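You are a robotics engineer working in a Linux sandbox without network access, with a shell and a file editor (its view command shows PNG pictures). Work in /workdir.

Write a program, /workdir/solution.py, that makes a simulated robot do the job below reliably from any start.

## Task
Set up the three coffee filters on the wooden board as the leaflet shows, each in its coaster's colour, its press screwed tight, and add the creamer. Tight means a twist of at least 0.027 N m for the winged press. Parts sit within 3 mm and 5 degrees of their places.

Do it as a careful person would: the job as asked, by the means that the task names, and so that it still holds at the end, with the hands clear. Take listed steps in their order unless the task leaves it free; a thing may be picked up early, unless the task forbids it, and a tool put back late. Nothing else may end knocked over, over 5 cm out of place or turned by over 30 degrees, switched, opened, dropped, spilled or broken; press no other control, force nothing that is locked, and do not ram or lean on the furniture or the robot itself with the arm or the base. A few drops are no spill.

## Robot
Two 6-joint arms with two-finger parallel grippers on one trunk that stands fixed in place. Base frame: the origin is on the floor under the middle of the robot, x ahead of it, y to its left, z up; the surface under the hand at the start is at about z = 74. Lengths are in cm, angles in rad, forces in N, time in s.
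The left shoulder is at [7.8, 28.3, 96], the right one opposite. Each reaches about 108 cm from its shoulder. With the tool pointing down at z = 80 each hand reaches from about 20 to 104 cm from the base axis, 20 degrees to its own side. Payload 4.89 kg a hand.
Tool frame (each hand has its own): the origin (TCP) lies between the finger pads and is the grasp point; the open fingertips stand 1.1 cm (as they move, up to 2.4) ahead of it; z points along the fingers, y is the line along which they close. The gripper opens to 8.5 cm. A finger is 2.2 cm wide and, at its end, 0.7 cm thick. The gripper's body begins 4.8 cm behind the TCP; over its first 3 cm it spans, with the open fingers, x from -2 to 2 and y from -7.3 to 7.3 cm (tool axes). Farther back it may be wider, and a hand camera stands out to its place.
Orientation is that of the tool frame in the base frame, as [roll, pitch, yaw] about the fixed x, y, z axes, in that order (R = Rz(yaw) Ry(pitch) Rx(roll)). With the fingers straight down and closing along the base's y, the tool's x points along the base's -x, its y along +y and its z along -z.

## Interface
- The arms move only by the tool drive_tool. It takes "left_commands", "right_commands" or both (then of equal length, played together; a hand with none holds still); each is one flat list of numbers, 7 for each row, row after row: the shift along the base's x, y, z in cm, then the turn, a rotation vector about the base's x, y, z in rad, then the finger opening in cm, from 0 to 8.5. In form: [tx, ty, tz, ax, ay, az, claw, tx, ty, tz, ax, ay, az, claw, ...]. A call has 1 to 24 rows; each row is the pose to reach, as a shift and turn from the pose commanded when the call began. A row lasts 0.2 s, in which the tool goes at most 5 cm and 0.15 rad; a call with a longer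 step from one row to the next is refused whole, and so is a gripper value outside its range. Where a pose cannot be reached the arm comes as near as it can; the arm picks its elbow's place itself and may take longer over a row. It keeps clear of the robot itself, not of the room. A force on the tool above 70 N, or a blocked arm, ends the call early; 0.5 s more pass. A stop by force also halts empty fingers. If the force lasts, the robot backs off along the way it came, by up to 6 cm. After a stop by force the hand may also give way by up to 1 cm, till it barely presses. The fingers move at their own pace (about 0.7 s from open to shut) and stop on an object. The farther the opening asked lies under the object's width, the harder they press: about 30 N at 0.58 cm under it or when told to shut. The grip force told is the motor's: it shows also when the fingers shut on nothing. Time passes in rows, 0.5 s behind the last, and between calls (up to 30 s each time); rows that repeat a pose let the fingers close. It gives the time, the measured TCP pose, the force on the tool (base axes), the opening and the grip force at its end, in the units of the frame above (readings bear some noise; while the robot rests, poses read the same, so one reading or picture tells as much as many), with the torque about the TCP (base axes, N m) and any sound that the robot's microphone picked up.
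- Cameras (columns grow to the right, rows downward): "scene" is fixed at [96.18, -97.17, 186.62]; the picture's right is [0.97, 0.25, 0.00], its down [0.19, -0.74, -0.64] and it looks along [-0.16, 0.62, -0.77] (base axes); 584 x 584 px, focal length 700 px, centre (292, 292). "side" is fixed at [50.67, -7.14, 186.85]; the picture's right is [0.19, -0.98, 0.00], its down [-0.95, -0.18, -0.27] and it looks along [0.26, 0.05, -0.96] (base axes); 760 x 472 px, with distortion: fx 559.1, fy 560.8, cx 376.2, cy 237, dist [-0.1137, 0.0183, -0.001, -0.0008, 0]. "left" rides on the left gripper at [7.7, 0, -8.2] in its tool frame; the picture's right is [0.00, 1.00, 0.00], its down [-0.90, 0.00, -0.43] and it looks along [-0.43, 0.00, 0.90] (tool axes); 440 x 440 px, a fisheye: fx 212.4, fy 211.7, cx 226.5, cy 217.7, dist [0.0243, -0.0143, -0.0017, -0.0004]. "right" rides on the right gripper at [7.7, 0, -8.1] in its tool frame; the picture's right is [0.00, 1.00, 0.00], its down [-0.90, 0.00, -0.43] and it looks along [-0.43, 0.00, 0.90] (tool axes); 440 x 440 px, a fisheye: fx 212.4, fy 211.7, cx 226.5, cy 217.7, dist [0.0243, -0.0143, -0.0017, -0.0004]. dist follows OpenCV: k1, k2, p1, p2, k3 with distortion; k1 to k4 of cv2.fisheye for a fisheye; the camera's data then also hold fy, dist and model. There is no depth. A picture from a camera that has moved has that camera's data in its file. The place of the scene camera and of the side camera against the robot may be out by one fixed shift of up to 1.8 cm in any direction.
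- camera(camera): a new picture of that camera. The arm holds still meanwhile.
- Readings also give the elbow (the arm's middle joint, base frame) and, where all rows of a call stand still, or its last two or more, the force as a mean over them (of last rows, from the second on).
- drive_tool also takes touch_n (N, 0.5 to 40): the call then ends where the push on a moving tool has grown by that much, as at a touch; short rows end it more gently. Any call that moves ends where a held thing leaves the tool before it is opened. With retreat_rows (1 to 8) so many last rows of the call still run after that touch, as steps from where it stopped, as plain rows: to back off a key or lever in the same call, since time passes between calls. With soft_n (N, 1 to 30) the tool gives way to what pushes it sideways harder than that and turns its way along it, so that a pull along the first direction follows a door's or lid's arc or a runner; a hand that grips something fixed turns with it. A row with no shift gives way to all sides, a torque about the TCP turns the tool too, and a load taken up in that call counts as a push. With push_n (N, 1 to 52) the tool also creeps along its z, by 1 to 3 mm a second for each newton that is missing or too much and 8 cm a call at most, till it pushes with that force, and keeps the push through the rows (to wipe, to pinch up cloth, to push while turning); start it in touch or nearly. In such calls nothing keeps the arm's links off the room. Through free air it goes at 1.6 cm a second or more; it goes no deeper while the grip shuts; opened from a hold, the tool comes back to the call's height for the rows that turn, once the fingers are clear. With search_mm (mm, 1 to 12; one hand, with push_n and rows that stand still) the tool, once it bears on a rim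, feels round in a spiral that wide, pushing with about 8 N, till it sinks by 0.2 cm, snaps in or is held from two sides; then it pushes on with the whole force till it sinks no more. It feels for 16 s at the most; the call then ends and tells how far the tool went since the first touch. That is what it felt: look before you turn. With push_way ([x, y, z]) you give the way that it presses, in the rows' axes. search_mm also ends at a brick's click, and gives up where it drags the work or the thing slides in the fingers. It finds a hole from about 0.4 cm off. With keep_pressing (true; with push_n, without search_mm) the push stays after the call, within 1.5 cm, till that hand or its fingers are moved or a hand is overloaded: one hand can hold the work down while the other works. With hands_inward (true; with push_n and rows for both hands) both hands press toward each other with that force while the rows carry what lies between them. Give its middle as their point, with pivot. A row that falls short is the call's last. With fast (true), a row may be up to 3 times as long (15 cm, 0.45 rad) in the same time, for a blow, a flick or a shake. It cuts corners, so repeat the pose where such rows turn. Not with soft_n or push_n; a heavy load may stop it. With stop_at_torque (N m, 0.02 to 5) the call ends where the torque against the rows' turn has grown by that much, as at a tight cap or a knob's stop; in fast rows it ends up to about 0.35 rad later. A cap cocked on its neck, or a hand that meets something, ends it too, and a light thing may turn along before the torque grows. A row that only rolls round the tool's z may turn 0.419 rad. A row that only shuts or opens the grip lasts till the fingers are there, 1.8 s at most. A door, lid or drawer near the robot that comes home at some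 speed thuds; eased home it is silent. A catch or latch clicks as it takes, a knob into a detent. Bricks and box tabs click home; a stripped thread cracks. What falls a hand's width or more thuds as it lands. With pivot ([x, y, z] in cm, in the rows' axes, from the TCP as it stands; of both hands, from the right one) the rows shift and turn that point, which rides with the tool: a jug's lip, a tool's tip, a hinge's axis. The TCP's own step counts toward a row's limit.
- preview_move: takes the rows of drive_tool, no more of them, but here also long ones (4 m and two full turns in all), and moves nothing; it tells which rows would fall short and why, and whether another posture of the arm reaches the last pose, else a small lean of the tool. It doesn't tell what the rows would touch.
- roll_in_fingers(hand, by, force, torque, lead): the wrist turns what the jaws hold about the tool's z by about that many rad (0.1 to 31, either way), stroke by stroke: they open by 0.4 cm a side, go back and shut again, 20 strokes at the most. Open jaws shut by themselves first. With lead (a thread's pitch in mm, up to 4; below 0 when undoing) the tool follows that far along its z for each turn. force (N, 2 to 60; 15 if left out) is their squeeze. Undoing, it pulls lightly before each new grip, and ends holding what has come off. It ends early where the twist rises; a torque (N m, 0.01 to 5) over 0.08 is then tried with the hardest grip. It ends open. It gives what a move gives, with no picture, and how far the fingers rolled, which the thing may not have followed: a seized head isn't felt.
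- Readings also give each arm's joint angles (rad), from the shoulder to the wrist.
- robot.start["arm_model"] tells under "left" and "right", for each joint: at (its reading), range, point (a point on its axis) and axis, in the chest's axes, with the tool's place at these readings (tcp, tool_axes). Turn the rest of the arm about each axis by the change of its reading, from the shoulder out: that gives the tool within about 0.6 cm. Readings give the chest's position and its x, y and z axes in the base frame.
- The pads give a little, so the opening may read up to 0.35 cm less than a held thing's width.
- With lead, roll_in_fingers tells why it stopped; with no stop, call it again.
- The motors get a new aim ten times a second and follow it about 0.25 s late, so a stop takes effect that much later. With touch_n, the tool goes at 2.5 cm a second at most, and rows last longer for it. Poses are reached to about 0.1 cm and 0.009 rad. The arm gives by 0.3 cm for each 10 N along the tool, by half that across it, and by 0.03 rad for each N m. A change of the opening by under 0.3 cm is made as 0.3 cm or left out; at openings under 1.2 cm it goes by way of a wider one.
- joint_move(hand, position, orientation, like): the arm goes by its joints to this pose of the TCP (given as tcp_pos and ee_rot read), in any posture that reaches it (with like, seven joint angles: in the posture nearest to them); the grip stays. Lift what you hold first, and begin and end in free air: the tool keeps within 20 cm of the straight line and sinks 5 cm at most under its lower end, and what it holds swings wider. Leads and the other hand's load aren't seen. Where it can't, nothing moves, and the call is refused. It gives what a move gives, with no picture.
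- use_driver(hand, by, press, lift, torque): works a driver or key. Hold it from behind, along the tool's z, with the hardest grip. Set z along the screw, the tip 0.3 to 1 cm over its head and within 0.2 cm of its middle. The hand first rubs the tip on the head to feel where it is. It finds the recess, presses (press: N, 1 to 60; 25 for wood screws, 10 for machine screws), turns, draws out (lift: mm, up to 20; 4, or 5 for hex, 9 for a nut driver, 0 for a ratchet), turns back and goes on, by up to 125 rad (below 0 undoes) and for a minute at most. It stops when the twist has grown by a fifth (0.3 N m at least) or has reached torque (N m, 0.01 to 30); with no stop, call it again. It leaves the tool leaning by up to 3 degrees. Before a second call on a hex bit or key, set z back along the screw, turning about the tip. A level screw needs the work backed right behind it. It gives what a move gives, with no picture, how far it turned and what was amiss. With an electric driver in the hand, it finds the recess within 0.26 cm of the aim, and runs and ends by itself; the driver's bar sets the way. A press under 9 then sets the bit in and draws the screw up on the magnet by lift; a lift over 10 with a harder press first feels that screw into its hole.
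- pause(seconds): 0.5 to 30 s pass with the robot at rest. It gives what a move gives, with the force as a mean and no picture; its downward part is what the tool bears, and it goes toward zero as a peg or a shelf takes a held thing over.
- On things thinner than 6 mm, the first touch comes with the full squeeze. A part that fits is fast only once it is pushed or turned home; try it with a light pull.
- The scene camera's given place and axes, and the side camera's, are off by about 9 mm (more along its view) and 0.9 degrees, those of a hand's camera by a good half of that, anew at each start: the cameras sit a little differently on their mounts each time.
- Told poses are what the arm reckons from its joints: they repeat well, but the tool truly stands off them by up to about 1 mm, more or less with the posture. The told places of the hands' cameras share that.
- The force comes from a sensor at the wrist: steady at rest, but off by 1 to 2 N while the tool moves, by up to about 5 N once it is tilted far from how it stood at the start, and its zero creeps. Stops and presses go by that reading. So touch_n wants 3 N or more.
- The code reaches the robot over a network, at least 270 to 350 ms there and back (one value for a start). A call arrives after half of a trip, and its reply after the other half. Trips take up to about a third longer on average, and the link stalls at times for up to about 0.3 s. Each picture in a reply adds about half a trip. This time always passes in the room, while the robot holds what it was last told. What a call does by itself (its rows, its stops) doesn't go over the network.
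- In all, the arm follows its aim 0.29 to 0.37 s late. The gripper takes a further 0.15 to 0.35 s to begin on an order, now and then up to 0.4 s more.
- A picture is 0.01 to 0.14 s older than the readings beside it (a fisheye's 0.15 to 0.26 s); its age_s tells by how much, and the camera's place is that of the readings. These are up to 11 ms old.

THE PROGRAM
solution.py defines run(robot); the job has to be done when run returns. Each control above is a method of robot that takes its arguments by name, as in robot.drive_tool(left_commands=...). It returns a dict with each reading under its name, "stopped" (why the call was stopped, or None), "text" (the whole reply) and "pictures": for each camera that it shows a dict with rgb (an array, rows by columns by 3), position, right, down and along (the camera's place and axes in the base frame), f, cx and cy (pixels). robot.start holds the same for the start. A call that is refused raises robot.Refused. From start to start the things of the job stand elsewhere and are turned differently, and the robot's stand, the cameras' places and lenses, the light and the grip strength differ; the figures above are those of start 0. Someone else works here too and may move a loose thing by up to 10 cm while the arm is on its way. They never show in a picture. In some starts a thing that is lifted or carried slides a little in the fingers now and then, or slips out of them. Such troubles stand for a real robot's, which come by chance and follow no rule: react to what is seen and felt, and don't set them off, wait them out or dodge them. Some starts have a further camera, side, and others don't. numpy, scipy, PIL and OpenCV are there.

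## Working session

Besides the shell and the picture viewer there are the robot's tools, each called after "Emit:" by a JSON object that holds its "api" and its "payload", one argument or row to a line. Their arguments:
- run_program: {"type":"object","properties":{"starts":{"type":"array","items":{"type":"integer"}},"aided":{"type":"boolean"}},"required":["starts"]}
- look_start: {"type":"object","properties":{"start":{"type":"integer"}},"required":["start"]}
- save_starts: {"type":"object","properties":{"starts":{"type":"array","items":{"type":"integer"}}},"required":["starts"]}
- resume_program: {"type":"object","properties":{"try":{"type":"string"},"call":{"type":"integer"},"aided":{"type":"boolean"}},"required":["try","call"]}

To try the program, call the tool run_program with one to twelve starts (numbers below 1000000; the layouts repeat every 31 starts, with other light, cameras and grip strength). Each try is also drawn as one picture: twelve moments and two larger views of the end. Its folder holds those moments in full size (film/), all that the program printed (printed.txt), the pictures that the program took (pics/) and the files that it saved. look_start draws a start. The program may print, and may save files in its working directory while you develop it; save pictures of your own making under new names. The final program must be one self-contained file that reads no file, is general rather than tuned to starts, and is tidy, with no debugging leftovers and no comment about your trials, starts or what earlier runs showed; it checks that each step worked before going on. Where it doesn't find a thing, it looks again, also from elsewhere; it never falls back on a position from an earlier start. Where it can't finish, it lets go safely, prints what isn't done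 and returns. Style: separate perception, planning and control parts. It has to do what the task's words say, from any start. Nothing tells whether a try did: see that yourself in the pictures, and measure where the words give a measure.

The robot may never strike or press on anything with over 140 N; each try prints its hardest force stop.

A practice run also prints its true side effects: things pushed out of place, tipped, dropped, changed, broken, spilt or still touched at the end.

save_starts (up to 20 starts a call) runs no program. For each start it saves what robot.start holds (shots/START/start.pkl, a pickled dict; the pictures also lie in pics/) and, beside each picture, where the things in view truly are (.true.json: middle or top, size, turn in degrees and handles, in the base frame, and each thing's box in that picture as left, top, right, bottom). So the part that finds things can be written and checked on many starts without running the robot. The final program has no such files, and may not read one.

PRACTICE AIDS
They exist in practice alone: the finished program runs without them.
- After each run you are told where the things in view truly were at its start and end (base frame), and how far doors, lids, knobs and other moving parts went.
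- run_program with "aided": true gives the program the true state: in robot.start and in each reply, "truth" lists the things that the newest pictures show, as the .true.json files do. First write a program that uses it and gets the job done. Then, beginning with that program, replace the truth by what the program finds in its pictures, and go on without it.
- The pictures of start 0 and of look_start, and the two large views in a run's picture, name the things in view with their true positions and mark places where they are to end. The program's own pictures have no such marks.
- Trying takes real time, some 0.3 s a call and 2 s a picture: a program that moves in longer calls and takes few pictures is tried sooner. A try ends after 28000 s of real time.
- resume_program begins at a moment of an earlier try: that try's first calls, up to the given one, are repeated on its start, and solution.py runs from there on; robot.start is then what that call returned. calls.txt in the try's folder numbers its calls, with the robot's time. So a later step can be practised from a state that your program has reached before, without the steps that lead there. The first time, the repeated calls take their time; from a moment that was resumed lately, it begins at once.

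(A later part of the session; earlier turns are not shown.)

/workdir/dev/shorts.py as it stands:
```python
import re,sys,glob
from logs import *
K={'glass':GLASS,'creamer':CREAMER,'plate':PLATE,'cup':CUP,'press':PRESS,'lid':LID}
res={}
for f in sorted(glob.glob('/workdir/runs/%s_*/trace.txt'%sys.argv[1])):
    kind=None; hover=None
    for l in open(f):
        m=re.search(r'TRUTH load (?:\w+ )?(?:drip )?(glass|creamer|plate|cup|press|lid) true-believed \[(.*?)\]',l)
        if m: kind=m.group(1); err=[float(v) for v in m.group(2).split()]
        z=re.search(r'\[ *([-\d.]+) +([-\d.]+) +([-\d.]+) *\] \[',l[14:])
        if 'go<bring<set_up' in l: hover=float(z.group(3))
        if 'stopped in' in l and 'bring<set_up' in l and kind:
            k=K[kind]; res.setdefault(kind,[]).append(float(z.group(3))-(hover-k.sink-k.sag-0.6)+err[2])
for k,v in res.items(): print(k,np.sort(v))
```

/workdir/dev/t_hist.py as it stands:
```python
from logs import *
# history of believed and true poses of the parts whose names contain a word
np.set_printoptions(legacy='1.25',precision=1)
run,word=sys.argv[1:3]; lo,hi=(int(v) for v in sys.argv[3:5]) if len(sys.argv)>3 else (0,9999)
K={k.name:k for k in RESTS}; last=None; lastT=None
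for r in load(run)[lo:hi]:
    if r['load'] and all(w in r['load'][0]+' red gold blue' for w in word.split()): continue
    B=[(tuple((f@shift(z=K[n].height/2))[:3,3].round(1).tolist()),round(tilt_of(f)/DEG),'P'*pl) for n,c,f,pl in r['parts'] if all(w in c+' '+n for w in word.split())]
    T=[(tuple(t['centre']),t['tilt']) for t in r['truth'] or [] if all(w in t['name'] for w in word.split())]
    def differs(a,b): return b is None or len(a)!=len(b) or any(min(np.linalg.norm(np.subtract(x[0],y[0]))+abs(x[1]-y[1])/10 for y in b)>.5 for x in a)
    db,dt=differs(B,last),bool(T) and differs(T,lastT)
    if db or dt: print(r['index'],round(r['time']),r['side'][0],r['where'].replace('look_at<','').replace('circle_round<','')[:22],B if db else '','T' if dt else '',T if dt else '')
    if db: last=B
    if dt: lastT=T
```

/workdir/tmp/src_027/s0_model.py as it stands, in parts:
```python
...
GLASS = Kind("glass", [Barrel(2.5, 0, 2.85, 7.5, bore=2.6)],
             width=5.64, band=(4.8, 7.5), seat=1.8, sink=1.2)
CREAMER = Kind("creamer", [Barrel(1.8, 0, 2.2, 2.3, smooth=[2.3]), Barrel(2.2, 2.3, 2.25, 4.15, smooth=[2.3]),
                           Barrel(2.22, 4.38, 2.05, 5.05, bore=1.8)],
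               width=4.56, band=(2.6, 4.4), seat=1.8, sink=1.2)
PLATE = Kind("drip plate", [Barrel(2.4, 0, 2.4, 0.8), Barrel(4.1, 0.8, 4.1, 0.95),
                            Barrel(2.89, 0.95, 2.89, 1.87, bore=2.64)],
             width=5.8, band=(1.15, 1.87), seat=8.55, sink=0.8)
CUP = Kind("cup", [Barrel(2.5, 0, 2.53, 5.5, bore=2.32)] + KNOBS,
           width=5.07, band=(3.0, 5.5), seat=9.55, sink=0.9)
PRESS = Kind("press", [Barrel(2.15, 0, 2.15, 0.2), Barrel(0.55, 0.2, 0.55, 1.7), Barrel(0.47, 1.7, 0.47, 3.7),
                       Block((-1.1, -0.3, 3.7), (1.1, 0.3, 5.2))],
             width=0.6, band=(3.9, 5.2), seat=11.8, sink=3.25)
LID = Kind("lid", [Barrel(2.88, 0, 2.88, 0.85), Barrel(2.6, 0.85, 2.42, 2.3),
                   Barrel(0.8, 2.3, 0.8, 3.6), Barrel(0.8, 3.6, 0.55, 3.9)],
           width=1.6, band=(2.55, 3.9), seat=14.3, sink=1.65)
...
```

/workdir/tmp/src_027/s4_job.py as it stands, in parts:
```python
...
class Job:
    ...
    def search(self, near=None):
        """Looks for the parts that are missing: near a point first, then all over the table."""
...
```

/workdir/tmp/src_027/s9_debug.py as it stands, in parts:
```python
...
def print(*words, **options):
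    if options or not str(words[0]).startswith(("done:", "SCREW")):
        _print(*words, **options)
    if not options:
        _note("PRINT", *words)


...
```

```bash
cd /workdir/dev && export OMP_NUM_THREADS=1 && python3 shorts.py "02[3467]" 2>&1 | tail -40; cd ..; for s in 36 37 41 43 44 48 50 52; do echo "== $s"; grep PRINT runs/027_start$s/trace.txt | grep -v "done:\|SCREW" | cut -c1-170 | uniq -c -f3 | head -30; done
```

```text
glass [-0.13 -0.1  -0.09 -0.08 -0.08 -0.08 -0.07 -0.07 -0.07 -0.06 -0.06 -0.06 -0.06 -0.05 -0.05 -0.05 -0.04 -0.04 -0.04 -0.04 -0.04 -0.04 -0.04 -0.03 -0.03 -0.03 -0.03 -0.03 -0.03 -0.03 -0.03 -0.03 -0.02
 -0.02 -0.02 -0.02 -0.02 -0.02 -0.01 -0.01 -0.01 -0.01 -0.01 -0.01 -0.   -0.   -0.    0.    0.    0.    0.    0.01  0.01  0.01  0.01  0.02  0.02  0.02  0.02  0.02  0.02  0.02  0.02  0.02  0.02  0.03
  0.03  0.03  0.03  0.03  0.03  0.03  0.03  0.04  0.04  0.04  0.04  0.04  0.04  0.04  0.04  0.04  0.04  0.04  0.05  0.05  0.05  0.05  0.06  0.06  0.06  0.06  0.06  0.07  0.07  0.07  0.07  0.08  0.08
  0.08  0.09  0.09  0.09  0.1   0.1   0.1   0.1   0.11  0.12  1.17]
creamer [-0.06 -0.06 -0.05 -0.04 -0.04 -0.04 -0.03 -0.02 -0.01 -0.01 -0.01 -0.   -0.   -0.    0.    0.01  0.01  0.01  0.01  0.02  0.02  0.03  0.03  0.03  0.03  0.03  0.05  0.05  0.06  0.07  0.07  0.17  0.17
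  0.21  0.56  0.57  0.59  0.6   0.61  0.65  0.66  0.66  0.67  0.86  1.04  1.08  1.09  1.09  1.09  1.12  1.12  1.12  1.13  1.15  1.15  1.15  1.17  1.17  1.17  1.21  1.21  1.21  1.22]
plate [-0.01 -0.01 -0.01 -0.    0.01  0.01  0.02  0.02  0.02  0.02  0.02  0.03  0.03  0.03  0.03  0.03  0.04  0.04  0.04  0.04  0.04  0.04  0.04  0.04  0.04  0.04  0.05  0.05  0.05  0.05  0.05  0.05  0.06
  0.06  0.06  0.06  0.06  0.06  0.06  0.06  0.06  0.06  0.06  0.06  0.06  0.07  0.07  0.07  0.07  0.07  0.07  0.07  0.07  0.07  0.08  0.08  0.08  0.08  0.08  0.08  0.08  0.08  0.09  0.09  0.09  0.09
  0.09  0.09  0.09  0.09  0.09  0.1   0.1   0.1   0.1   0.1   0.1   0.1   0.1   0.1   0.11  0.11  0.11  0.11  0.11  0.11  0.11  0.11  0.11  0.12  0.12  0.12  0.12  0.12  0.13  0.13  0.13  0.13  0.14
  0.15  0.15  0.15  0.16  0.17  0.17  0.2   0.21  2.11]
cup [-0.1  -0.1  -0.09 -0.07 -0.07 -0.07 -0.06 -0.06 -0.06 -0.06 -0.06 -0.05 -0.05 -0.05 -0.05 -0.04 -0.04 -0.04 -0.04 -0.03 -0.02 -0.02 -0.02 -0.02 -0.02 -0.02 -0.02 -0.02 -0.02 -0.02 -0.01 -0.01 -0.01
 -0.01 -0.01 -0.01 -0.01 -0.01 -0.01 -0.01 -0.01 -0.   -0.   -0.   -0.   -0.    0.    0.    0.    0.    0.    0.01  0.01  0.01  0.01  0.01  0.01  0.01  0.01  0.01  0.02  0.02  0.02  0.02  0.02  0.02
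  0.02  0.02  0.02  0.02  0.02  0.03  0.03  0.03  0.03  0.03  0.03  0.03  0.04  0.04  0.04  0.04  0.04  0.04  0.04  0.05  0.05  0.05  0.05  0.06  0.06  0.06  0.06  0.06  0.07  0.07  0.08  0.08  0.08
  0.09  0.1   0.1   0.1   0.1   0.11  0.13  0.18  0.52  0.52  0.54  0.56  0.61  0.62  0.62  0.63  0.64  0.66  0.67  0.67  0.68  0.69  0.93  0.95  1.26]
press [-0.85 -0.83 -0.82 -0.82 -0.81 -0.8  -0.8  -0.8  -0.79 -0.79 -0.79 -0.79 -0.79 -0.79 -0.78 -0.78 -0.78 -0.78 -0.78 -0.77 -0.77 -0.77 -0.77 -0.77 -0.77 -0.77 -0.77 -0.77 -0.76 -0.76 -0.76 -0.76 -0.76
 -0.75 -0.75 -0.75 -0.75 -0.75 -0.74 -0.74 -0.74 -0.74 -0.74 -0.74 -0.73 -0.73 -0.73 -0.73 -0.73 -0.73 -0.73 -0.73 -0.72 -0.72 -0.72 -0.72 -0.72 -0.72 -0.71 -0.71 -0.71 -0.71 -0.71 -0.7  -0.7  -0.7
 -0.69 -0.69 -0.69 -0.68 -0.68 -0.67 -0.67 -0.67 -0.67 -0.67 -0.67 -0.66 -0.66 -0.66 -0.66 -0.65 -0.64 -0.64 -0.63 -0.52 -0.42 -0.19 -0.15 -0.12 -0.08 -0.07 -0.07 -0.03 -0.02 -0.01 -0.    0.01  0.02
  0.02  0.03  0.04  0.04  0.06  0.07  0.07  3.17  3.21  3.27  3.27]
lid [-0.06 -0.05 -0.03 -0.02 -0.02 -0.02 -0.01 -0.01 -0.01 -0.01 -0.01 -0.01 -0.01 -0.    0.    0.    0.01  0.01  0.01  0.01  0.01  0.02  0.02  0.02  0.02  0.02  0.02  0.02  0.02  0.02  0.03  0.03  0.03
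  0.03  0.03  0.03  0.03  0.04  0.04  0.04  0.04  0.04  0.04  0.05  0.05  0.05  0.05  0.05  0.05  0.06  0.06  0.06  0.06  0.06  0.07  0.07  0.07  0.07  0.07  0.07  0.08  0.08  0.08  0.08  0.09  0.09
  0.09  0.09  0.09  0.09  0.09  0.09  0.09  0.09  0.09  0.1   0.1   0.1   0.1   0.1   0.11  0.11  0.11  0.11  0.12  0.12  0.12  0.12  0.12  0.12  0.13  0.13  0.13  0.14  0.15  0.15  0.15  0.16  0.17
  0.17  0.18  0.18  0.27  0.29  0.3   0.33  0.33  0.35  0.38  0.39  0.4   0.41  0.47  0.47  0.49  0.5   0.52  0.52  0.53  0.62  0.7 ]
== 36
      1 [ 102   234.5] PRINT trouble with the glass of the blue filter: it slipped out of the fingers
      1 [ 176   397.8] PRINT INJECT blue drip plate at [87.7 -5.9 81. ] lean 0
      1 [ 177   399.4] PRINT trouble with the drip plate of the blue filter: it slipped out of the fingers
      1 [ 201   448.1] PRINT INJECT blue drip plate at [ 73.5 -21.   89.8] lean -1
      2 [ 202   449.6] PRINT trouble with the drip plate of the blue filter: it slipped out of the fingers
      1 [ 293   645.8] PRINT the blue drip plate is in its place
      1 [ 335   741.7] PRINT INJECT blue cup at [ 70.5 -38.5  82.4] lean 0
      1 [ 336   743.2] PRINT trouble with the cup of the blue filter: it slipped out of the fingers
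      1 [ 709  1551.0] PRINT INJECT red lid at [73.   0.1 98.4] lean 15
      1 [ 710  1552.5] PRINT trouble with the lid of the red filter: it slipped out of the fingers
      1 [ 848  1854.0] PRINT cpu 94.2 sim 1854.0
== 37
      1 [  51   110.7] PRINT INJECT glass at [60.5  4.4 84.3] lean 0
      1 [  52   112.2] PRINT trouble with the glass of the red filter: it slipped out of the fingers
      1 [ 122   270.3] PRINT the glass is not where it was
      3 [ 135   299.2] PRINT trouble with the glass of the blue filter: no hand can take the part
      1 [ 142   313.2] PRINT trouble with clearing up: the arm fell short of a pose
      3 [ 144   315.2] PRINT trouble with the glass of the blue filter: no hand can take the part
      2 [ 151   328.1] PRINT trouble with clearing up: the arm fell short of a pose
      1 [ 233   505.9] PRINT trouble with the press of the red filter: it slipped out of the fingers
      1 [ 238   514.4] PRINT the press is no longer where it was
      1 [ 601  1354.8] PRINT NOT DONE: the glass of the blue filter, and what comes after it there
      1 [ 601  1354.8] PRINT cpu 141.6 sim 1354.8
== 41
      1 [ 103   229.8] PRINT INJECT glass at [ 77.1 -14.3  90.5] lean 35
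      1 [ 104   231.3] PRINT trouble with the glass of the blue filter: it slipped out of the fingers
      3 [ 135   295.6] PRINT trouble with the glass of the blue filter: no hand can take the part
      3 [ 142   319.5] PRINT trouble with clearing up: the arm fell short of a pose
      2 [ 144   322.1] PRINT trouble with the glass of the blue filter: no hand can take the part
      2 [ 147   330.3] PRINT trouble with clearing up: the arm fell short of a pose
      1 [ 323   712.4] PRINT trouble with the press of the gold filter: it slipped out of the fingers
      1 [ 510  1126.2] PRINT NOT DONE: the glass of the blue filter, and what comes after it there
      1 [ 510  1126.2] PRINT cpu 81.9 sim 1126.2
== 43
      1 [  84   189.4] PRINT the creamer is not where it was
      1 [ 107   252.6] PRINT INJECT creamer at [ 73.7 -30.   86.5] lean 42
      1 [ 108   254.2] PRINT trouble with the creamer: it slipped out of the fingers
      1 [ 205   482.6] PRINT INJECT glass at [90.6 28.2 87.5] lean 35
      1 [ 206   484.0] PRINT trouble with the glass of the blue filter: it slipped out of the fingers
      1 [ 309   733.3] PRINT INJECT gold drip plate at [ 73.3 -10.7  89.8] lean 0
      2 [ 310   734.9] PRINT trouble with the drip plate of the gold filter: it slipped out of the fingers
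      1 [ 402  1016.3] PRINT INJECT gold drip plate at [ 49.5 -32.6  82. ] lean -18
      1 [ 403  1017.8] PRINT trouble with the drip plate of the gold filter: it slipped out of the fingers
      1 [ 577  1561.5] PRINT trouble with the drip plate of the gold filter: the part could not be brought within reach
      1 [ 717  1885.7] PRINT trouble with the press of the red filter: it slipped out of the fingers
      1 [ 982  2524.8] PRINT trouble with the press of the blue filter: it slipped out of the fingers
      1 [1188  3021.0] PRINT cpu 523.2 sim 3021.0
== 44
      1 [  45    99.7] PRINT the glass is no longer where it was
      1 [  45    99.7] PRINT the table has changed
      1 [  57   133.7] PRINT the glass is no longer where it was
      1 [  57   133.7] PRINT the table has changed
      1 [ 109   253.1] PRINT INJECT creamer at [ 71.9 -15.4  88.3] lean 35
      1 [ 110   254.8] PRINT trouble with the creamer: it slipped out of the fingers
      1 [ 188   453.8] PRINT INJECT creamer at [ 66.5 -17.4  86.6] lean 15
      1 [ 189   455.4] PRINT trouble with the creamer: it slipped out of the fingers
      4 [ 214   506.5] PRINT trouble with the creamer: no hand can take the part
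      1 [ 323   752.5] PRINT trouble with the drip plate of the gold filter: it slipped out of the fingers
      1 [ 381   886.1] PRINT INJECT red cup at [73.  10.5 92.8] lean -1
      1 [ 382   887.8] PRINT trouble with the cup of the red filter: it slipped out of the fingers
      1 [ 438  1025.5] PRINT INJECT red cup at [58.9  6.1 87.1] lean 0
      1 [ 439  1027.2] PRINT trouble with the cup of the red filter: it slipped out of the fingers
      2 [ 761  1777.2] PRINT the press is not where it was
      1 [1012  2355.0] PRINT NOT DONE: the creamer, and what comes after it there
      1 [1012  2355.0] PRINT cpu 215.8 sim 2355.0
== 48
      1 [ 133   298.6] PRINT INJECT gold drip plate at [ 90.9 -12.3  80.2] lean 0
      1 [ 134   300.2] PRINT trouble with the drip plate of the gold filter: it slipped out of the fingers
      1 [ 158   347.5] PRINT INJECT gold drip plate at [73.6  4.6 89.8] lean 0
      1 [ 159   349.1] PRINT trouble with the drip plate of the gold filter: it slipped out of the fingers
      1 [ 200   461.0] PRINT INJECT gold drip plate at [82.1  1.4 89.9] lean 32
      1 [ 201   462.6] PRINT trouble with the drip plate of the gold filter: it slipped out of the fingers
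      3 [ 226   509.5] PRINT trouble with the drip plate of the gold filter: no hand can take the part
      1 [ 287   665.6] PRINT INJECT blue drip plate at [90.9 41.8 84. ] lean 15
      1 [ 288   667.2] PRINT trouble with the drip plate of the blue filter: it slipped out of the fingers
      1 [ 313   714.2] PRINT INJECT blue drip plate at [76.7 -7.2 90.3] lean 15
      1 [ 314   715.8] PRINT trouble with the drip plate of the blue filter: it slipped out of the fingers
      1 [ 651  1481.6] PRINT trouble with the lid of the blue filter: the blue cup is not to be seen at its place
      2 [ 676  1532.4] PRINT the top of the blue stack is not as it should be
      1 [ 773  1939.3] PRINT trouble with the cup of the blue filter: no hand can take the part
      6 [ 794  1996.2] PRINT trouble with taking the blue cup off the board: no hand can take the part
      5 [ 884  2192.3] PRINT trouble with the cup of the blue filter: no hand can take the part
      1 [ 985  2418.1] PRINT NOT DONE: taking the blue cup off the board, and what comes after it there
      1 [ 985  2418.1] PRINT NOT DONE: the drip plate of the gold filter, and what comes after it there
      1 [ 985  2418.1] PRINT NOT DONE: the cup of the blue filter, and what comes after it there
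      1 [ 985  2418.1] PRINT cpu 494.8 sim 2418.1
== 50
      1 [  67   144.8] PRINT trouble with the glass of the gold filter: it slipped out of the fingers
      1 [  82   182.5] PRINT the glass is no longer where it was
      1 [  82   182.5] PRINT the table has changed
      1 [ 101   227.1] PRINT trouble with the glass of the gold filter: it slipped out of the fingers
      1 [ 129   289.6] PRINT INJECT glass at [65.9 34.5 85.5] lean 15
      2 [ 130   291.1] PRINT trouble with the glass of the gold filter: it slipped out of the fingers
      1 [ 171   401.7] PRINT the fingers touched something on their way to the glass
      2 [ 182   425.9] PRINT trouble with the glass of the gold filter: no hand can take the part
      1 [ 198   478.8] PRINT INJECT creamer at [52.8  1.2 84. ] lean 15
      1 [ 199   480.4] PRINT trouble with the creamer: it slipped out of the fingers
      1 [ 317   754.1] PRINT trouble with the creamer: the part could not be brought within reach
      1 [ 329   780.2] PRINT INJECT creamer at [ 53.1 -11.1  82.1] lean 0
      1 [ 330   781.8] PRINT trouble with the creamer: it slipped out of the fingers
      1 [ 384   903.6] PRINT INJECT creamer at [ 53. -11.  83.] lean 0
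      1 [ 385   905.2] PRINT trouble with the creamer: it slipped out of the fingers
      1 [ 409   957.8] PRINT INJECT creamer at [ 53.  -11.   81.8] lean 2
      1 [ 410   959.4] PRINT trouble with the creamer: it slipped out of the fingers
      1 [ 515  1199.3] PRINT trouble with the creamer: the part could not be brought within reach
      6 [ 519  1205.2] PRINT trouble with the glass of the blue filter: no hand can take the part
      1 [ 679  1585.0] PRINT the red lid is not where it was
      1 [ 751  1741.9] PRINT NOT DONE: the glass of the gold filter, and what comes after it there
      1 [ 751  1741.9] PRINT NOT DONE: the creamer, and what comes after it there
      1 [ 751  1741.9] PRINT NOT DONE: the glass of the blue filter, and what comes after it there
      1 [ 751  1741.9] PRINT cpu 229.3 sim 1741.9
== 52
      1 [ 620  1388.1] PRINT INJECT blue lid at [53.8 33.4 83. ] lean 0
      1 [ 621  1389.6] PRINT trouble with the lid of the blue filter: it slipped out of the fingers
      1 [ 642  1429.6] PRINT INJECT blue lid at [54.1 33.6 81.9] lean 0
      1 [ 643  1431.2] PRINT trouble with the lid of the blue filter: it slipped out of the fingers
      1 [ 725  1601.2] PRINT cpu 95.4 sim 1601.2
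```

```bash
cd /workdir/dev && export OMP_NUM_THREADS=1 && cat > shorts2.py <<'EOF'
import re,sys,glob
from logs import *
K={'glass':GLASS,'creamer':CREAMER,'plate':PLATE,'cup':CUP,'press':PRESS,'lid':LID}
for f in sorted(glob.glob('/workdir/runs/%s_*/trace.txt'%sys.argv[1])):
    kind=None; hover=None; L=open(f).readlines()
    for i,l in enumerate(L):
        m=re.search(r'TRUTH load (?:\w+ )?(?:drip )?(glass|creamer|plate|cup|press|lid) true-believed \[(.*?)\]',l)
        if m: kind=m.group(1); err=[float(v) for v in m.group(2).split()]
        z=re.search(r'\[ *([-\d.]+) +([-\d.]+) +([-\d.]+) *\] \[',l[14:])
        if 'go<bring<set_up' in l: hover=float(z.group(3))
        if 'stopped in' in l and 'bring<set_up' in l and kind==sys.argv[2]:
            k=K[kind]; s=float(z.group(3))-(hover-k.sink-k.sag-0.6)+err[2]
            if s>0.3:
                nxt=[x for x in L[i+1:i+14] if 'TRUTH' in x][:1]
                print(f.split('/')[-2],l[:14],round(s,2),'err',err,re.search(r'F \[.*?\]',l).group(0),re.search(r'\] (\[.*?\]) w',l).group(1),'| next:',L[i+1].split()[-1][:40],'|',nxt[0][17:130].strip() if nxt else '')
EOF
python3 shorts2.py "02[3467]" cup; python3 shorts2.py "02[3467]" lid
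```

```text
023_start11 [ 207   455.6] 0.54 err [-0.2, -0.05, -0.02] F [-0.6 -1.   0. ] [15. 25. -1.] | next: follow<shift_to<bring<set_up | TRUTH load gold cup true-believed [-0.2  -0.01  0.01] true [79.4, 5.0, 91.8] tilt 0 / 0.3 yaw -107.0 / -105
023_start11 [ 213   469.9] 0.62 err [-0.2, -0.01, 0.01] F [-0.1 -0.6 -0.5] [30. 25. -0.] | next: follow<shift_to<bring<set_up | TRUTH load gold cup true-believed [-0.22 -0.11  0.04] true [78.5, 8.1, 91.8] tilt 0 / 0.5 yaw -92.0 / -90
023_start13 [ 194   447.5] 0.93 err [0.04, -0.08, 0.1] F [-0.4  0.3 -0.4] [120.  -1.   0.] | next: follow<shift_to<bring<set_up | TRUTH load red cup true-believed [ 0.02 -0.01  0.12] true [69.9, 16.0, 91.9] tilt 1 / 0.2 yaw 148.0 / 150
023_start13 [ 200   462.2] 0.61 err [0.02, -0.01, 0.12] F [-0.3  0.8 -0.3] [135.  -0.   0.] | next: follow<shift_to<bring<set_up | TRUTH load red cup true-believed [ 0.08 -0.03  0.08] true [67.6, 13.6, 91.9] tilt 1 / 0.3 yaw 163.0 / 165
023_start13 [ 206   476.6] 0.95 err [0.08, -0.03, 0.08] F [-0.1  0.1  1.6] [150.   0.   0.] | next: follow<shift_to<bring<set_up | TRUTH load red cup true-believed [ 0.02 -0.03  0.12] true [67.6, 13.6, 92.0] tilt 1 / 0.3 yaw 178.0 / -180
024_start17 [ 192   441.1] 0.69 err [0.02, -0.04, -0.02] F [-0.1  0.3  1. ] [75. -0. -0.] | next: follow<shift_to<bring<set_up | TRUTH load gold cup true-believed [ 0.02  0.04 -0.08] true [75.0, 8.4, 94.2] tilt 1 / 0.4 yaw -74.0 / 105
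024_start18 [ 635  1380.7] 1.26 err [-0.06, -0.05, -0.02] F [0.6 0.1 2.2] [30. 14. -0.] | next: follow<shift_to<bring<set_up | TRUTH load red cup true-believed [-0.17 -0.06 -0.05] true [76.0, 17.2, 91.6] tilt 2 / 2.0 yaw 176.0 / 180
024_start25 [ 192   435.6] 0.66 err [0.11, 0.01, -0.05] F [-0.2  0.1  0.4] [135.  25.   0.] | next: follow<shift_to<bring<set_up | TRUTH load red cup true-believed [ 0.16 -0.03  0.08] true [67.4, 3.6, 91.8] tilt 0 / 0.3 yaw 60.0 / -120
024_start26 [ 175   385.8] 0.64 err [-0.06, -0.19, 0.03] F [ 0.   0.6 -0.1] [44. 14.  0.] | next: follow<shift_to<bring<set_up | TRUTH load red cup true-believed [-0.03 -0.14  0.05] true [81.5, 7.4, 91.8] tilt 0 / 0.3 yaw 14.0 / -165
024_start28 [ 192   446.6] 0.52 err [0.02, -0.13, -0.04] F [-0.2 -0.4 -1.6] [60. -1.  0.] | next: follow<shift_to<bring<set_up | TRUTH load gold cup true-believed [-0.   -0.12  0.  ] true [78.6, -1.8, 91.8] tilt 1 / 0.4 yaw 44.0 / -135
026_start0 [ 178   405.3] 0.68 err [-0.01, 0.03, 0.04] F [-0.4  0.1  0.7] [45. -1.  0.] | next: follow<shift_to<bring<set_up | TRUTH load red cup true-believed [-0.    0.03 -0.04] true [76.2, 11.1, 91.8] tilt 1 / 0.5 yaw 15.0 / -165
026_start0 [ 184   419.3] 0.56 err [-0.0, 0.03, -0.04] F [-0.4  0.5 -0.7] [30. -0. -0.] | next: follow<shift_to<bring<set_up | TRUTH load red cup true-believed [-0.07  0.11  0.03] true [78.5, 8.8, 91.8] tilt 2 / 1.3 yaw -1.0 / 180
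026_start0 [ 206   469.5] 0.67 err [0.05, 0.08, 0.03] F [-0.6  0.1  1. ] [-31.   0.   0.] | next: follow<shift_to<bring<set_up | TRUTH load gold cup true-believed [ 0.08  0.11 -0.03] true [78.6, -8.2, 91.8] tilt 1 / 0.4 yaw 122.0 / 120
026_start18 [ 191   434.5] 0.63 err [0.03, 0.1, -0.12] F [0.5 0.1 0.6] [90. -1. -0.] | next: follow<shift_to<bring<set_up | TRUTH load gold cup true-believed [-0.02  0.19 -0.1 ] true [71.0, 8.6, 94.2] tilt 0 / 0.0 yaw -105.0 / -105
026_start27 [ 192   422.6] 0.62 err [-0.16, -0.02, 0.01] F [0.3 0.8 0.5] [60. 26.  0.] | next: follow<shift_to<bring<set_up | TRUTH load gold cup true-believed [-0.15 -0.    0.03] true [76.4, -3.2, 91.8] tilt 1 / 1.1 yaw -103.0 / -105
026_start29 [ 194   431.8] 0.67 err [-0.12, -0.25, -0.09] F [0.4 0.  1.3] [-45.  -0.  -0.] | next: follow<shift_to<bring<set_up | TRUTH load gold cup true-believed [-0.04 -0.3  -0.09] true [78.7, 1.6, 91.7] tilt 0 / 0.3 yaw -59.0 / 120
027_start50 [ 567  1327.4] 0.52 err [-0.13, -0.09, -0.01] F [-0.6 -0.1 -0.2] [45. 15. -0.] | next: follow<shift_to<bring<set_up | TRUTH load red cup true-believed [-0.14 -0.02 -0.04] true [76.3, 7.4, 91.8] tilt 2 / 1.8 yaw 15.0 / -165
023_start11 [ 632  1390.2] 0.41 err [-0.1, -0.04, 0.06] F [-0.2  1.2  1. ] [-60.   1.  -0.] | next: follow<shift_to<bring<set_up | TRUTH load blue lid true-believed [-0.12  0.03  0.06] true [73.1, -12.1, 95.3] tilt 5 / 2.4 yaw 103.0 / -60
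024_start17 [ 568  1275.0] 0.38 err [-0.07, -0.01, -0.36] F [-0.5 -0.4  1.8] [60. 12.  0.] | next: follow<shift_to<bring<set_up | TRUTH load blue lid true-believed [-0.07 -0.04 -0.34] true [78.6, -2.4, 95.0] tilt 0 / 0.0 yaw -131.0 / 60
024_start17 [ 576  1294.6] 0.39 err [-0.07, -0.04, -0.34] F [-0.3 -0.4  1.5] [45. 13.  1.] | next: follow<shift_to<bring<set_up | TRUTH load blue lid true-believed [-0.09 -0.04 -0.25] true [78.5, -2.4, 95.0] tilt 2 / 0.7 yaw -146.0 / 45
024_start18 [ 901  1975.8] 0.52 err [0.02, 0.07, -0.03] F [-0.7 -0.3  0. ] [45.  6.  0.] | next: follow<shift_to<bring<set_up | TRUTH load gold lid true-believed [-0.    0.04  0.01] true [78.7, 8.2, 95.3] tilt 3 / 0.5 yaw 27.0 / 120
024_start24 [ 553  1228.4] 0.35 err [0.0, 0.11, -0.1] F [ 0.  -0.4  0. ] [-60.   5.   1.] | next: follow<shift_to<bring<set_up | TRUTH load gold lid true-believed [0.01 0.08 0.05] true [76.4, -10.7, 95.3] tilt 3 / 1.5 yaw 101.0 / -60
026_start2 [ 567  1241.9] 0.49 err [-0.21, -0.08, -0.03] F [ 0.1 -0.9  0.3] [-30.  29.   0.] | next: follow<shift_to<bring<set_up | TRUTH load gold lid true-believed [-0.17 -0.05  0.01] true [78.6, -3.3, 95.4] tilt 1 / 0.7 yaw -38.0 / -90
026_start23 [ 582  1272.0] 0.33 err [0.01, 0.02, -0.06] F [-0.6 -0.6 -0.8] [-30.   1.   1.] | next: feel_to<centre<set_up<attempt | TRUTH stack gold lid true-believed [0.11 0.05 0.01] true [78.2, -5.2, 90.3] tilt 0 / 2.0 yaw -119.0 / 0
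026_start9 [ 665  1410.5] 0.62 err [0.04, 0.05, 0.05] F [-0.9 -0.2  1. ] [-106.   10.   -0.] | next: follow<shift_to<bring<set_up | TRUTH load blue lid true-believed [0.03 0.02 0.07] true [69.8, -11.1, 95.4] tilt 0 / 0.2 yaw -114.0 / -105
027_start36 [ 776  1697.2] 0.47 err [-0.09, 0.04, -0.07] F [ 0.  -0.1 -1.6] [60.  6. -0.] | next: follow<shift_to<bring<set_up | TRUTH load gold lid true-believed [-0.02 -0.09 -0.04] true [78.6, -6.8, 95.3] tilt 1 / 0.5 yaw 164.0 / 60
027_start43 [1089  2788.4] 0.52 err [-0.14, -0.07, -0.01] F [1.1 0.  0.1] [30.  4.  0.] | next: follow<shift_to<bring<set_up | TRUTH load red lid true-believed [-0.19 -0.1   0.08] true [78.6, 3.7, 95.3] tilt 2 / 1.0 yaw 5.0 / 30
027_start44 [ 959  2229.1] 0.33 err [-0.07, -0.03, -0.04] F [ 0.9 -0.8  0.4] [45.  2.  0.] | next: follow<shift_to<bring<set_up | TRUTH load blue lid true-believed [-0.18 -0.07  0.01] true [78.6, -7.2, 95.3] tilt 4 / 7.2 yaw 31.0 / 45
027_start44 [ 967  2249.5] 0.5 err [-0.18, -0.07, 0.01] F [ 0.9 -1.   1.1] [60. -2.  0.] | next: follow<shift_to<bring<set_up | TRUTH load blue lid true-believed [-0.14 -0.02  0.05] true [78.6, -7.4, 95.4] tilt 0 / 0.4 yaw 46.0 / 60
027_start48 [ 632  1435.8] 0.53 err [-0.08, -0.15, -0.14] F [ 0.4 -0.8 -0.7] [61. 10. -0.] | next: follow<shift_to<bring<set_up | TRUTH load blue lid true-believed [-0.15 -0.13 -0.1 ] true [76.2, -0.1, 95.2] tilt 1 / 0.7 yaw -128.0 / 60
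027_start48 [ 640  1456.0] 0.47 err [-0.15, -0.13, -0.1] F [ 0.8 -0.2 -1.1] [45.  4. -0.] | next: follow<shift_to<bring<set_up | TRUTH load blue lid true-believed [-0.12 -0.11  0.04] true [78.6, -2.4, 95.3] tilt 0 / 0.5 yaw -144.0 / 44
027_start48 [ 648  1476.1] 0.4 err [-0.12, -0.11, 0.04] F [ 0.4  0.4 -0.6] [30. -1. -0.] | next: follow<shift_to<bring<set_up | TRUTH load blue lid true-believed [-0.23 -0.11  0.04] true [78.5, -2.4, 95.4] tilt 2 / 0.3 yaw -159.0 / 30
027_start50 [ 707  1648.3] 0.7 err [-0.16, 0.02, 0.01] F [ 0.  -0.2  0.8] [30.  9.  0.] | next: follow<shift_to<bring<set_up | TRUTH load red lid true-believed [-0.21  0.01 -0.01] true [78.5, 8.7, 95.4] tilt 1 / 0.1 yaw 17.0 / 30
```

```bash
cd /workdir/dev && export OMP_NUM_THREADS=1 && python3 t_hist.py 027_start50 creamer 30 130 | cut -c1-200; python3 t_hist.py 027_start43 "gold drip" 70 190 | cut -c1-200
```

```text
30 182 l grasp<pick<fetch<set_u [((93.7, 33.6, 76.5), 0, '')] T [((93.6, 33.7, 76.5), 0)]
70 489 l search<inspect [] T [((55.0, 0.1, 76.2), 83)]
75 513 l grasp<pick<make_room<f [((55.1, 0.1, 76.2), 85, '')]  
78 549 l search<put_aside [] T [((53.0, -11.0, 76.2), 84)]
83 576 r grasp<pick<make_room<f [((53.1, -11.0, 76.2), 85, '')]  
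86 620 r grasp<pick<make_room<f [((53.1, -11.0, 76.5), 0, '')] T [((53.2, -11.2, 76.5), 0)]
101 790 r search<inspect []  
106 813 r grasp<pick<make_room<f [((53.3, -11.1, 76.5), 0, '')]  
115 913 r search<inspect []  
120 937 r grasp<pick<make_room<f [((53.1, -11.0, 76.5), 0, '')]  
123 967 r search<inspect [] T [((56.9, -11.3, 76.2), 83)]
128 988 r grasp<pick<make_room<f [((57.0, -11.4, 76.2), 85, '')]  
70 533 l grasp<pick<make_room<f [((86.1, -29.0, 74.9), 0, '')] T [((85.9, -29.0, 74.9), 0)]
91 743 r views_of<inspect [] T [((80.4, -18.3, 76.1), 155)]
105 836 r grasp<pick<make_room<f [((80.5, -18.4, 76.1), 155, '')]  
108 873 r search<put_aside [] T [((59.6, -9.9, 74.9), 180)]
113 918 r grasp<pick<make_room<f [((59.7, -9.9, 74.9), 180, '')]  
115 948 r search<inspect [] T [((45.5, -23.1, 74.9), 180)]
120 997 r grasp<pick<make_room<f [((45.6, -23.2, 74.9), 180, '')]  
122 1026 r search<inspect [] T [((44.1, -30.0, 74.9), 180)]
127 1076 r grasp<pick<make_room<f [((44.2, -30.0, 74.9), 180, '')]  
130 1116 r search<put_aside []  
135 1166 r grasp<pick<make_room<f [((48.8, -31.2, 74.9), 180, '')]  
138 1206 r search<put_aside [] T [((47.9, -32.2, 74.9), 180)]
143 1256 r grasp<pick<make_room<f [((48.0, -32.3, 74.9), 180, '')]  
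146 1296 r search<put_aside []  
151 1346 r grasp<pick<make_room<f [((48.1, -32.0, 74.9), 180, '')]  
154 1386 r search<put_aside []  
159 1436 r grasp<pick<make_room<f [((47.7, -32.5, 74.9), 180, '')]  
162 1476 r search<put_aside [] T [((53.0, -34.3, 78.1), 90)]
167 1509 r grasp<pick<make_room<f [((53.1, -34.3, 78.1), 90, '')]  
170 1545 r search<put_aside [] T [((52.6, -34.4, 74.9), 0)]
175 1567 r recover<attempt [((52.7, -34.4, 74.9), 0, '')]  
179 1606 r set_up<attempt<work<do [((73.1, -10.1, 83.5), 0, 'P')] T [((73.0, -10.1, 83.6), 0)]
```

```bash
cd /workdir && awk '/LOOK 127 /,/LOOK 171 /' runs/027_start43/trace.txt | grep -v "look_at\|LOOK\|STACK" | cut -c1-190 | grep "TRUTH\|release\|close_on\|bring" | grep -v "go<" | head -60
```

```text
[ 418  1075.8]    TRUTH regrip gold drip plate true-believed [-0.24  0.14 -0.04] true [44.1, -30.0, 74.9] tilt 180 / 180.0 yaw 106.0 / -180
[ 422  1083.4]    TRUTH regrip gold drip plate true-believed [-0.25  0.2  -0.04] true [44.1, -30.0, 74.9] tilt 180 / 180.0 yaw 106.0 / 180
[ 423  1086.2] R 1  [ 44.05 -29.51  77.6 ] [-60.  42.   0.] w 4.0 4.69 24.7 F [-3.7 -4.7  1.7] Tz 0.57   open_to<close_on<grasp<pick
[ 427  1097.6]    TRUTH load gold drip plate true-believed [-0.07  0.05  0.22] true [53.1, -33.9, 79.7] tilt 90 / 89.8 yaw 60.0 / -120
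[ 429  1103.7] R 2 {'touch_n': 3.0} [ 55.46 -35.12  79.28] [-59. -40. -40.] w 4.0 4.69 24.4 F [-1.4  2.5  5. ] Tz 0.25   feel_to<<genexpr><bring<put_aside
[ 430  1105.8] R 10 {'touch_n': 3.0} [ 55.46 -35.14  78.5 ] [-59. -40. -41.] w 4.0 4.69 24.5 F [-1.   2.9  5.7] Tz 0.31 stopped in row 6 (right hand):  feel_to<<genexpr><bring<put_aside
[ 431  1107.5] R 1  [ 55.46 -35.14  78.5 ] [-59. -40. -41.] w 6.09 6.09 0.2 F [-0.7  2.8  5.2] Tz 0.31   open_to<release<put_aside<make_room
[ 432  1110.0] R 7  [ 58.23 -35.47  83.82] [-59. -40. -41.] w 6.09 6.09 0.0 F [-1.4  2.8  5.3] Tz 0.27   follow<shift_to<release<put_aside
[ 450  1176.6] R 1  [ 48.4  -30.78  77.59] [-45.  42.   0.] w 4.0 4.72 28.4 F [-2.9 -3.5  0.7] Tz 0.47   open_to<close_on<grasp<pick
[ 454  1187.9]    TRUTH load gold drip plate true-believed [0.02 0.09 0.09] true [53.2, -33.9, 79.6] tilt 90 / 89.3 yaw 75.0 / -103
[ 456  1194.2] R 2 {'touch_n': 3.0} [ 55.63 -34.45  79.25] [-43. -39. -40.] w 4.0 4.72 28.1 F [-1.9  1.7  5.7] Tz 0.21   feel_to<<genexpr><bring<put_aside
[ 457  1196.2] R 10 {'touch_n': 3.0} [ 55.65 -34.44  78.54] [-43. -39. -40.] w 4.0 4.72 28.0 F [-2.6  2.2  6.7] Tz 0.28 stopped in row 6 (right hand):  feel_to<<genexpr><bring<put_aside
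[ 458  1197.8] R 1  [ 55.65 -34.44  78.54] [-43. -39. -40.] w 6.12 6.12 0.1 F [-2.3  2.2  6. ] Tz 0.28   open_to<release<put_aside<make_room
[ 459  1200.3] R 7  [ 58.36 -33.95  83.93] [-43. -39. -40.] w 6.12 6.12 0.0 F [-2.   1.6  5. ] Tz 0.2   follow<shift_to<release<put_aside
[ 472  1256.0]    TRUTH regrip gold drip plate true-believed [-0.25  0.15 -0.04] true [47.9, -32.2, 74.9] tilt 180 / 180.0 yaw 95.0 / -180
[ 476  1263.7]    TRUTH regrip gold drip plate true-believed [-0.33  0.16 -0.04] true [47.9, -32.2, 74.9] tilt 180 / 180.0 yaw 95.0 / -180
[ 477  1266.8] R 1  [ 47.68 -31.88  77.55] [-45.  42.   0.] w 4.0 4.72 27.9 F [-3.9 -3.9  1. ] Tz 0.56   open_to<close_on<grasp<pick
[ 481  1278.2]    TRUTH load gold drip plate true-believed [-0.04  0.06  0.09] true [53.2, -33.9, 79.7] tilt 90 / 89.5 yaw 75.0 / -104
[ 483  1284.4] R 2 {'touch_n': 3.0} [ 55.63 -34.43  79.22] [-44. -40. -41.] w 4.0 4.72 28.0 F [-2.2  1.9  5.3] Tz 0.25   feel_to<<genexpr><bring<put_aside
[ 484  1286.4] R 10 {'touch_n': 3.0} [ 55.58 -34.41  78.52] [-44. -39. -41.] w 4.0 4.72 28.0 F [-2.3  1.4  6.2] Tz 0.19 stopped in row 6 (right hand):  feel_to<<genexpr><bring<put_aside
[ 485  1288.1] R 1  [ 55.58 -34.42  78.52] [-44. -39. -41.] w 6.12 6.12 0.0 F [-2.5  1.5  6.1] Tz 0.21   open_to<release<put_aside<make_room
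[ 486  1290.7] R 7  [ 58.27 -33.99  83.87] [-44. -39. -41.] w 6.12 6.12 0.1 F [-2.6  1.3  4.7] Tz 0.15   follow<shift_to<release<put_aside
[ 499  1345.9]    TRUTH regrip gold drip plate true-believed [-0.21  0.17 -0.04] true [48.0, -31.9, 74.9] tilt 180 / 180.0 yaw 86.0 / -180
[ 503  1353.6]    TRUTH regrip gold drip plate true-believed [-0.26  0.15 -0.04] true [48.0, -31.9, 74.9] tilt 180 / 180.0 yaw 86.0 / -180
[ 504  1356.8] R 1  [ 47.78 -31.59  77.63] [-45.  42.   0.] w 4.0 4.72 28.3 F [-4.  -3.6  0.5] Tz 0.54   open_to<close_on<grasp<pick
[ 508  1368.1]    TRUTH load gold drip plate true-believed [-0.07  0.03  0.22] true [53.1, -33.9, 79.7] tilt 90 / 89.7 yaw 75.0 / -104
[ 510  1374.2] R 2 {'touch_n': 3.0} [ 55.64 -34.54  79.18] [-44. -39. -40.] w 4.0 4.72 28.3 F [-2.7  2.8  4.5] Tz 0.34   feel_to<<genexpr><bring<put_aside
[ 511  1376.3] R 9 {'touch_n': 3.0} [ 55.72 -34.45  78.39] [-44. -39. -40.] w 4.0 4.72 28.2 F [-2.2  2.   5.5] Tz 0.26 stopped in row 6 (right hand):  feel_to<<genexpr><bring<put_aside
[ 512  1377.9] R 1  [ 55.72 -34.45  78.39] [-44. -39. -40.] w 6.12 6.12 0.1 F [-1.8  2.   5.1] Tz 0.24   open_to<release<put_aside<make_room
[ 513  1380.3] R 7  [ 58.41 -33.98  83.73] [-44. -39. -40.] w 6.12 6.12 0.1 F [-3.4  2.6  5. ] Tz 0.33   follow<shift_to<release<put_aside
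[ 526  1435.7]    TRUTH regrip gold drip plate true-believed [-0.27  0.12 -0.04] true [47.6, -32.5, 74.9] tilt 180 / 180.0 yaw 86.0 / -180
[ 530  1443.2]    TRUTH regrip gold drip plate true-believed [-0.37  0.16 -0.04] true [47.6, -32.5, 74.9] tilt 180 / 180.0 yaw 86.0 / -180
[ 531  1446.3] R 1  [ 47.4  -32.18  77.61] [-45.  42.   0.] w 4.0 4.76 28.3 F [-3.8 -3.3  0.3] Tz 0.51   open_to<close_on<grasp<pick
[ 535  1457.6]    TRUTH load gold drip plate true-believed [-0.03  0.03  0.14] true [53.2, -33.9, 79.6] tilt 90 / 89.4 yaw 75.0 / -103
[ 537  1463.9] R 2 {'touch_n': 3.0} [ 55.71 -34.45  79.24] [-44. -40. -40.] w 4.0 4.72 27.8 F [-1.9  2.   4.8] Tz 0.23   feel_to<<genexpr><bring<put_aside
[ 538  1466.2] R 10 {'touch_n': 3.0} [ 55.66 -34.41  78.43] [-44. -40. -40.] w 4.0 4.72 28.6 F [-1.8  1.1  4.9] Tz 0.11 stopped in row 7 (right hand):  feel_to<<genexpr><bring<put_aside
[ 539  1468.0] R 1  [ 55.66 -34.42  78.43] [-44. -40. -40.] w 6.12 6.12 0.2 F [-1.9  1.1  4.8] Tz 0.13   open_to<release<put_aside<make_room
[ 540  1470.4] R 7  [ 58.36 -34.01  83.78] [-44. -40. -40.] w 6.12 6.12 0.1 F [-2.3  1.4  4.8] Tz 0.16   follow<shift_to<release<put_aside
[ 553  1508.8]    TRUTH regrip gold drip plate true-believed [-0.14 -0.03 -0.03] true [53.0, -34.3, 78.1] tilt 90 / 90.4 yaw 75.0 / -105
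[ 557  1516.3]    TRUTH regrip gold drip plate true-believed [-0.19 -0.04 -0.03] true [53.0, -34.3, 78.1] tilt 90 / 90.4 yaw 75.0 / -105
[ 558  1519.4] R 1  [ 55.17 -34.76  79.23] [-15. -20.   0.] w 4.0 4.69 24.8 F [-1.2  1.1  1.4] Tz 0.01   open_to<close_on<grasp<pick
[ 561  1527.4]    TRUTH load gold drip plate true-believed [-0.18  0.03 -0.  ] true [52.9, -33.9, 78.8] tilt 56 / 55.7 yaw 37.0 / -135
[ 563  1533.6] R 2 {'touch_n': 3.0} [ 54.64 -35.83  77.8 ] [-47. -54.  -1.] w 4.0 4.69 24.7 F [-1.4  5.2  3.6] Tz 0.27   feel_to<<genexpr><bring<put_aside
[ 564  1535.5] R 10 {'touch_n': 3.0} [ 54.63 -35.82  77.1 ] [-47. -54.  -1.] w 4.0 4.69 24.2 F [-1.3  4.5  3.2] Tz 0.21 stopped in row 5 (right hand):  feel_to<<genexpr><bring<put_aside
[ 565  1537.1] R 1  [ 54.64 -35.82  77.11] [-47. -54.  -1.] w 6.09 6.09 0.0 F [-1.4  4.6  3.5] Tz 0.21   open_to<release<put_aside<make_room
[ 566  1539.6] R 7  [ 56.57 -37.76  82.48] [-46. -54.  -0.] w 6.09 6.09 0.0 F [-0.6  4.4  2.2] Tz 0.24   follow<shift_to<release<put_aside
```

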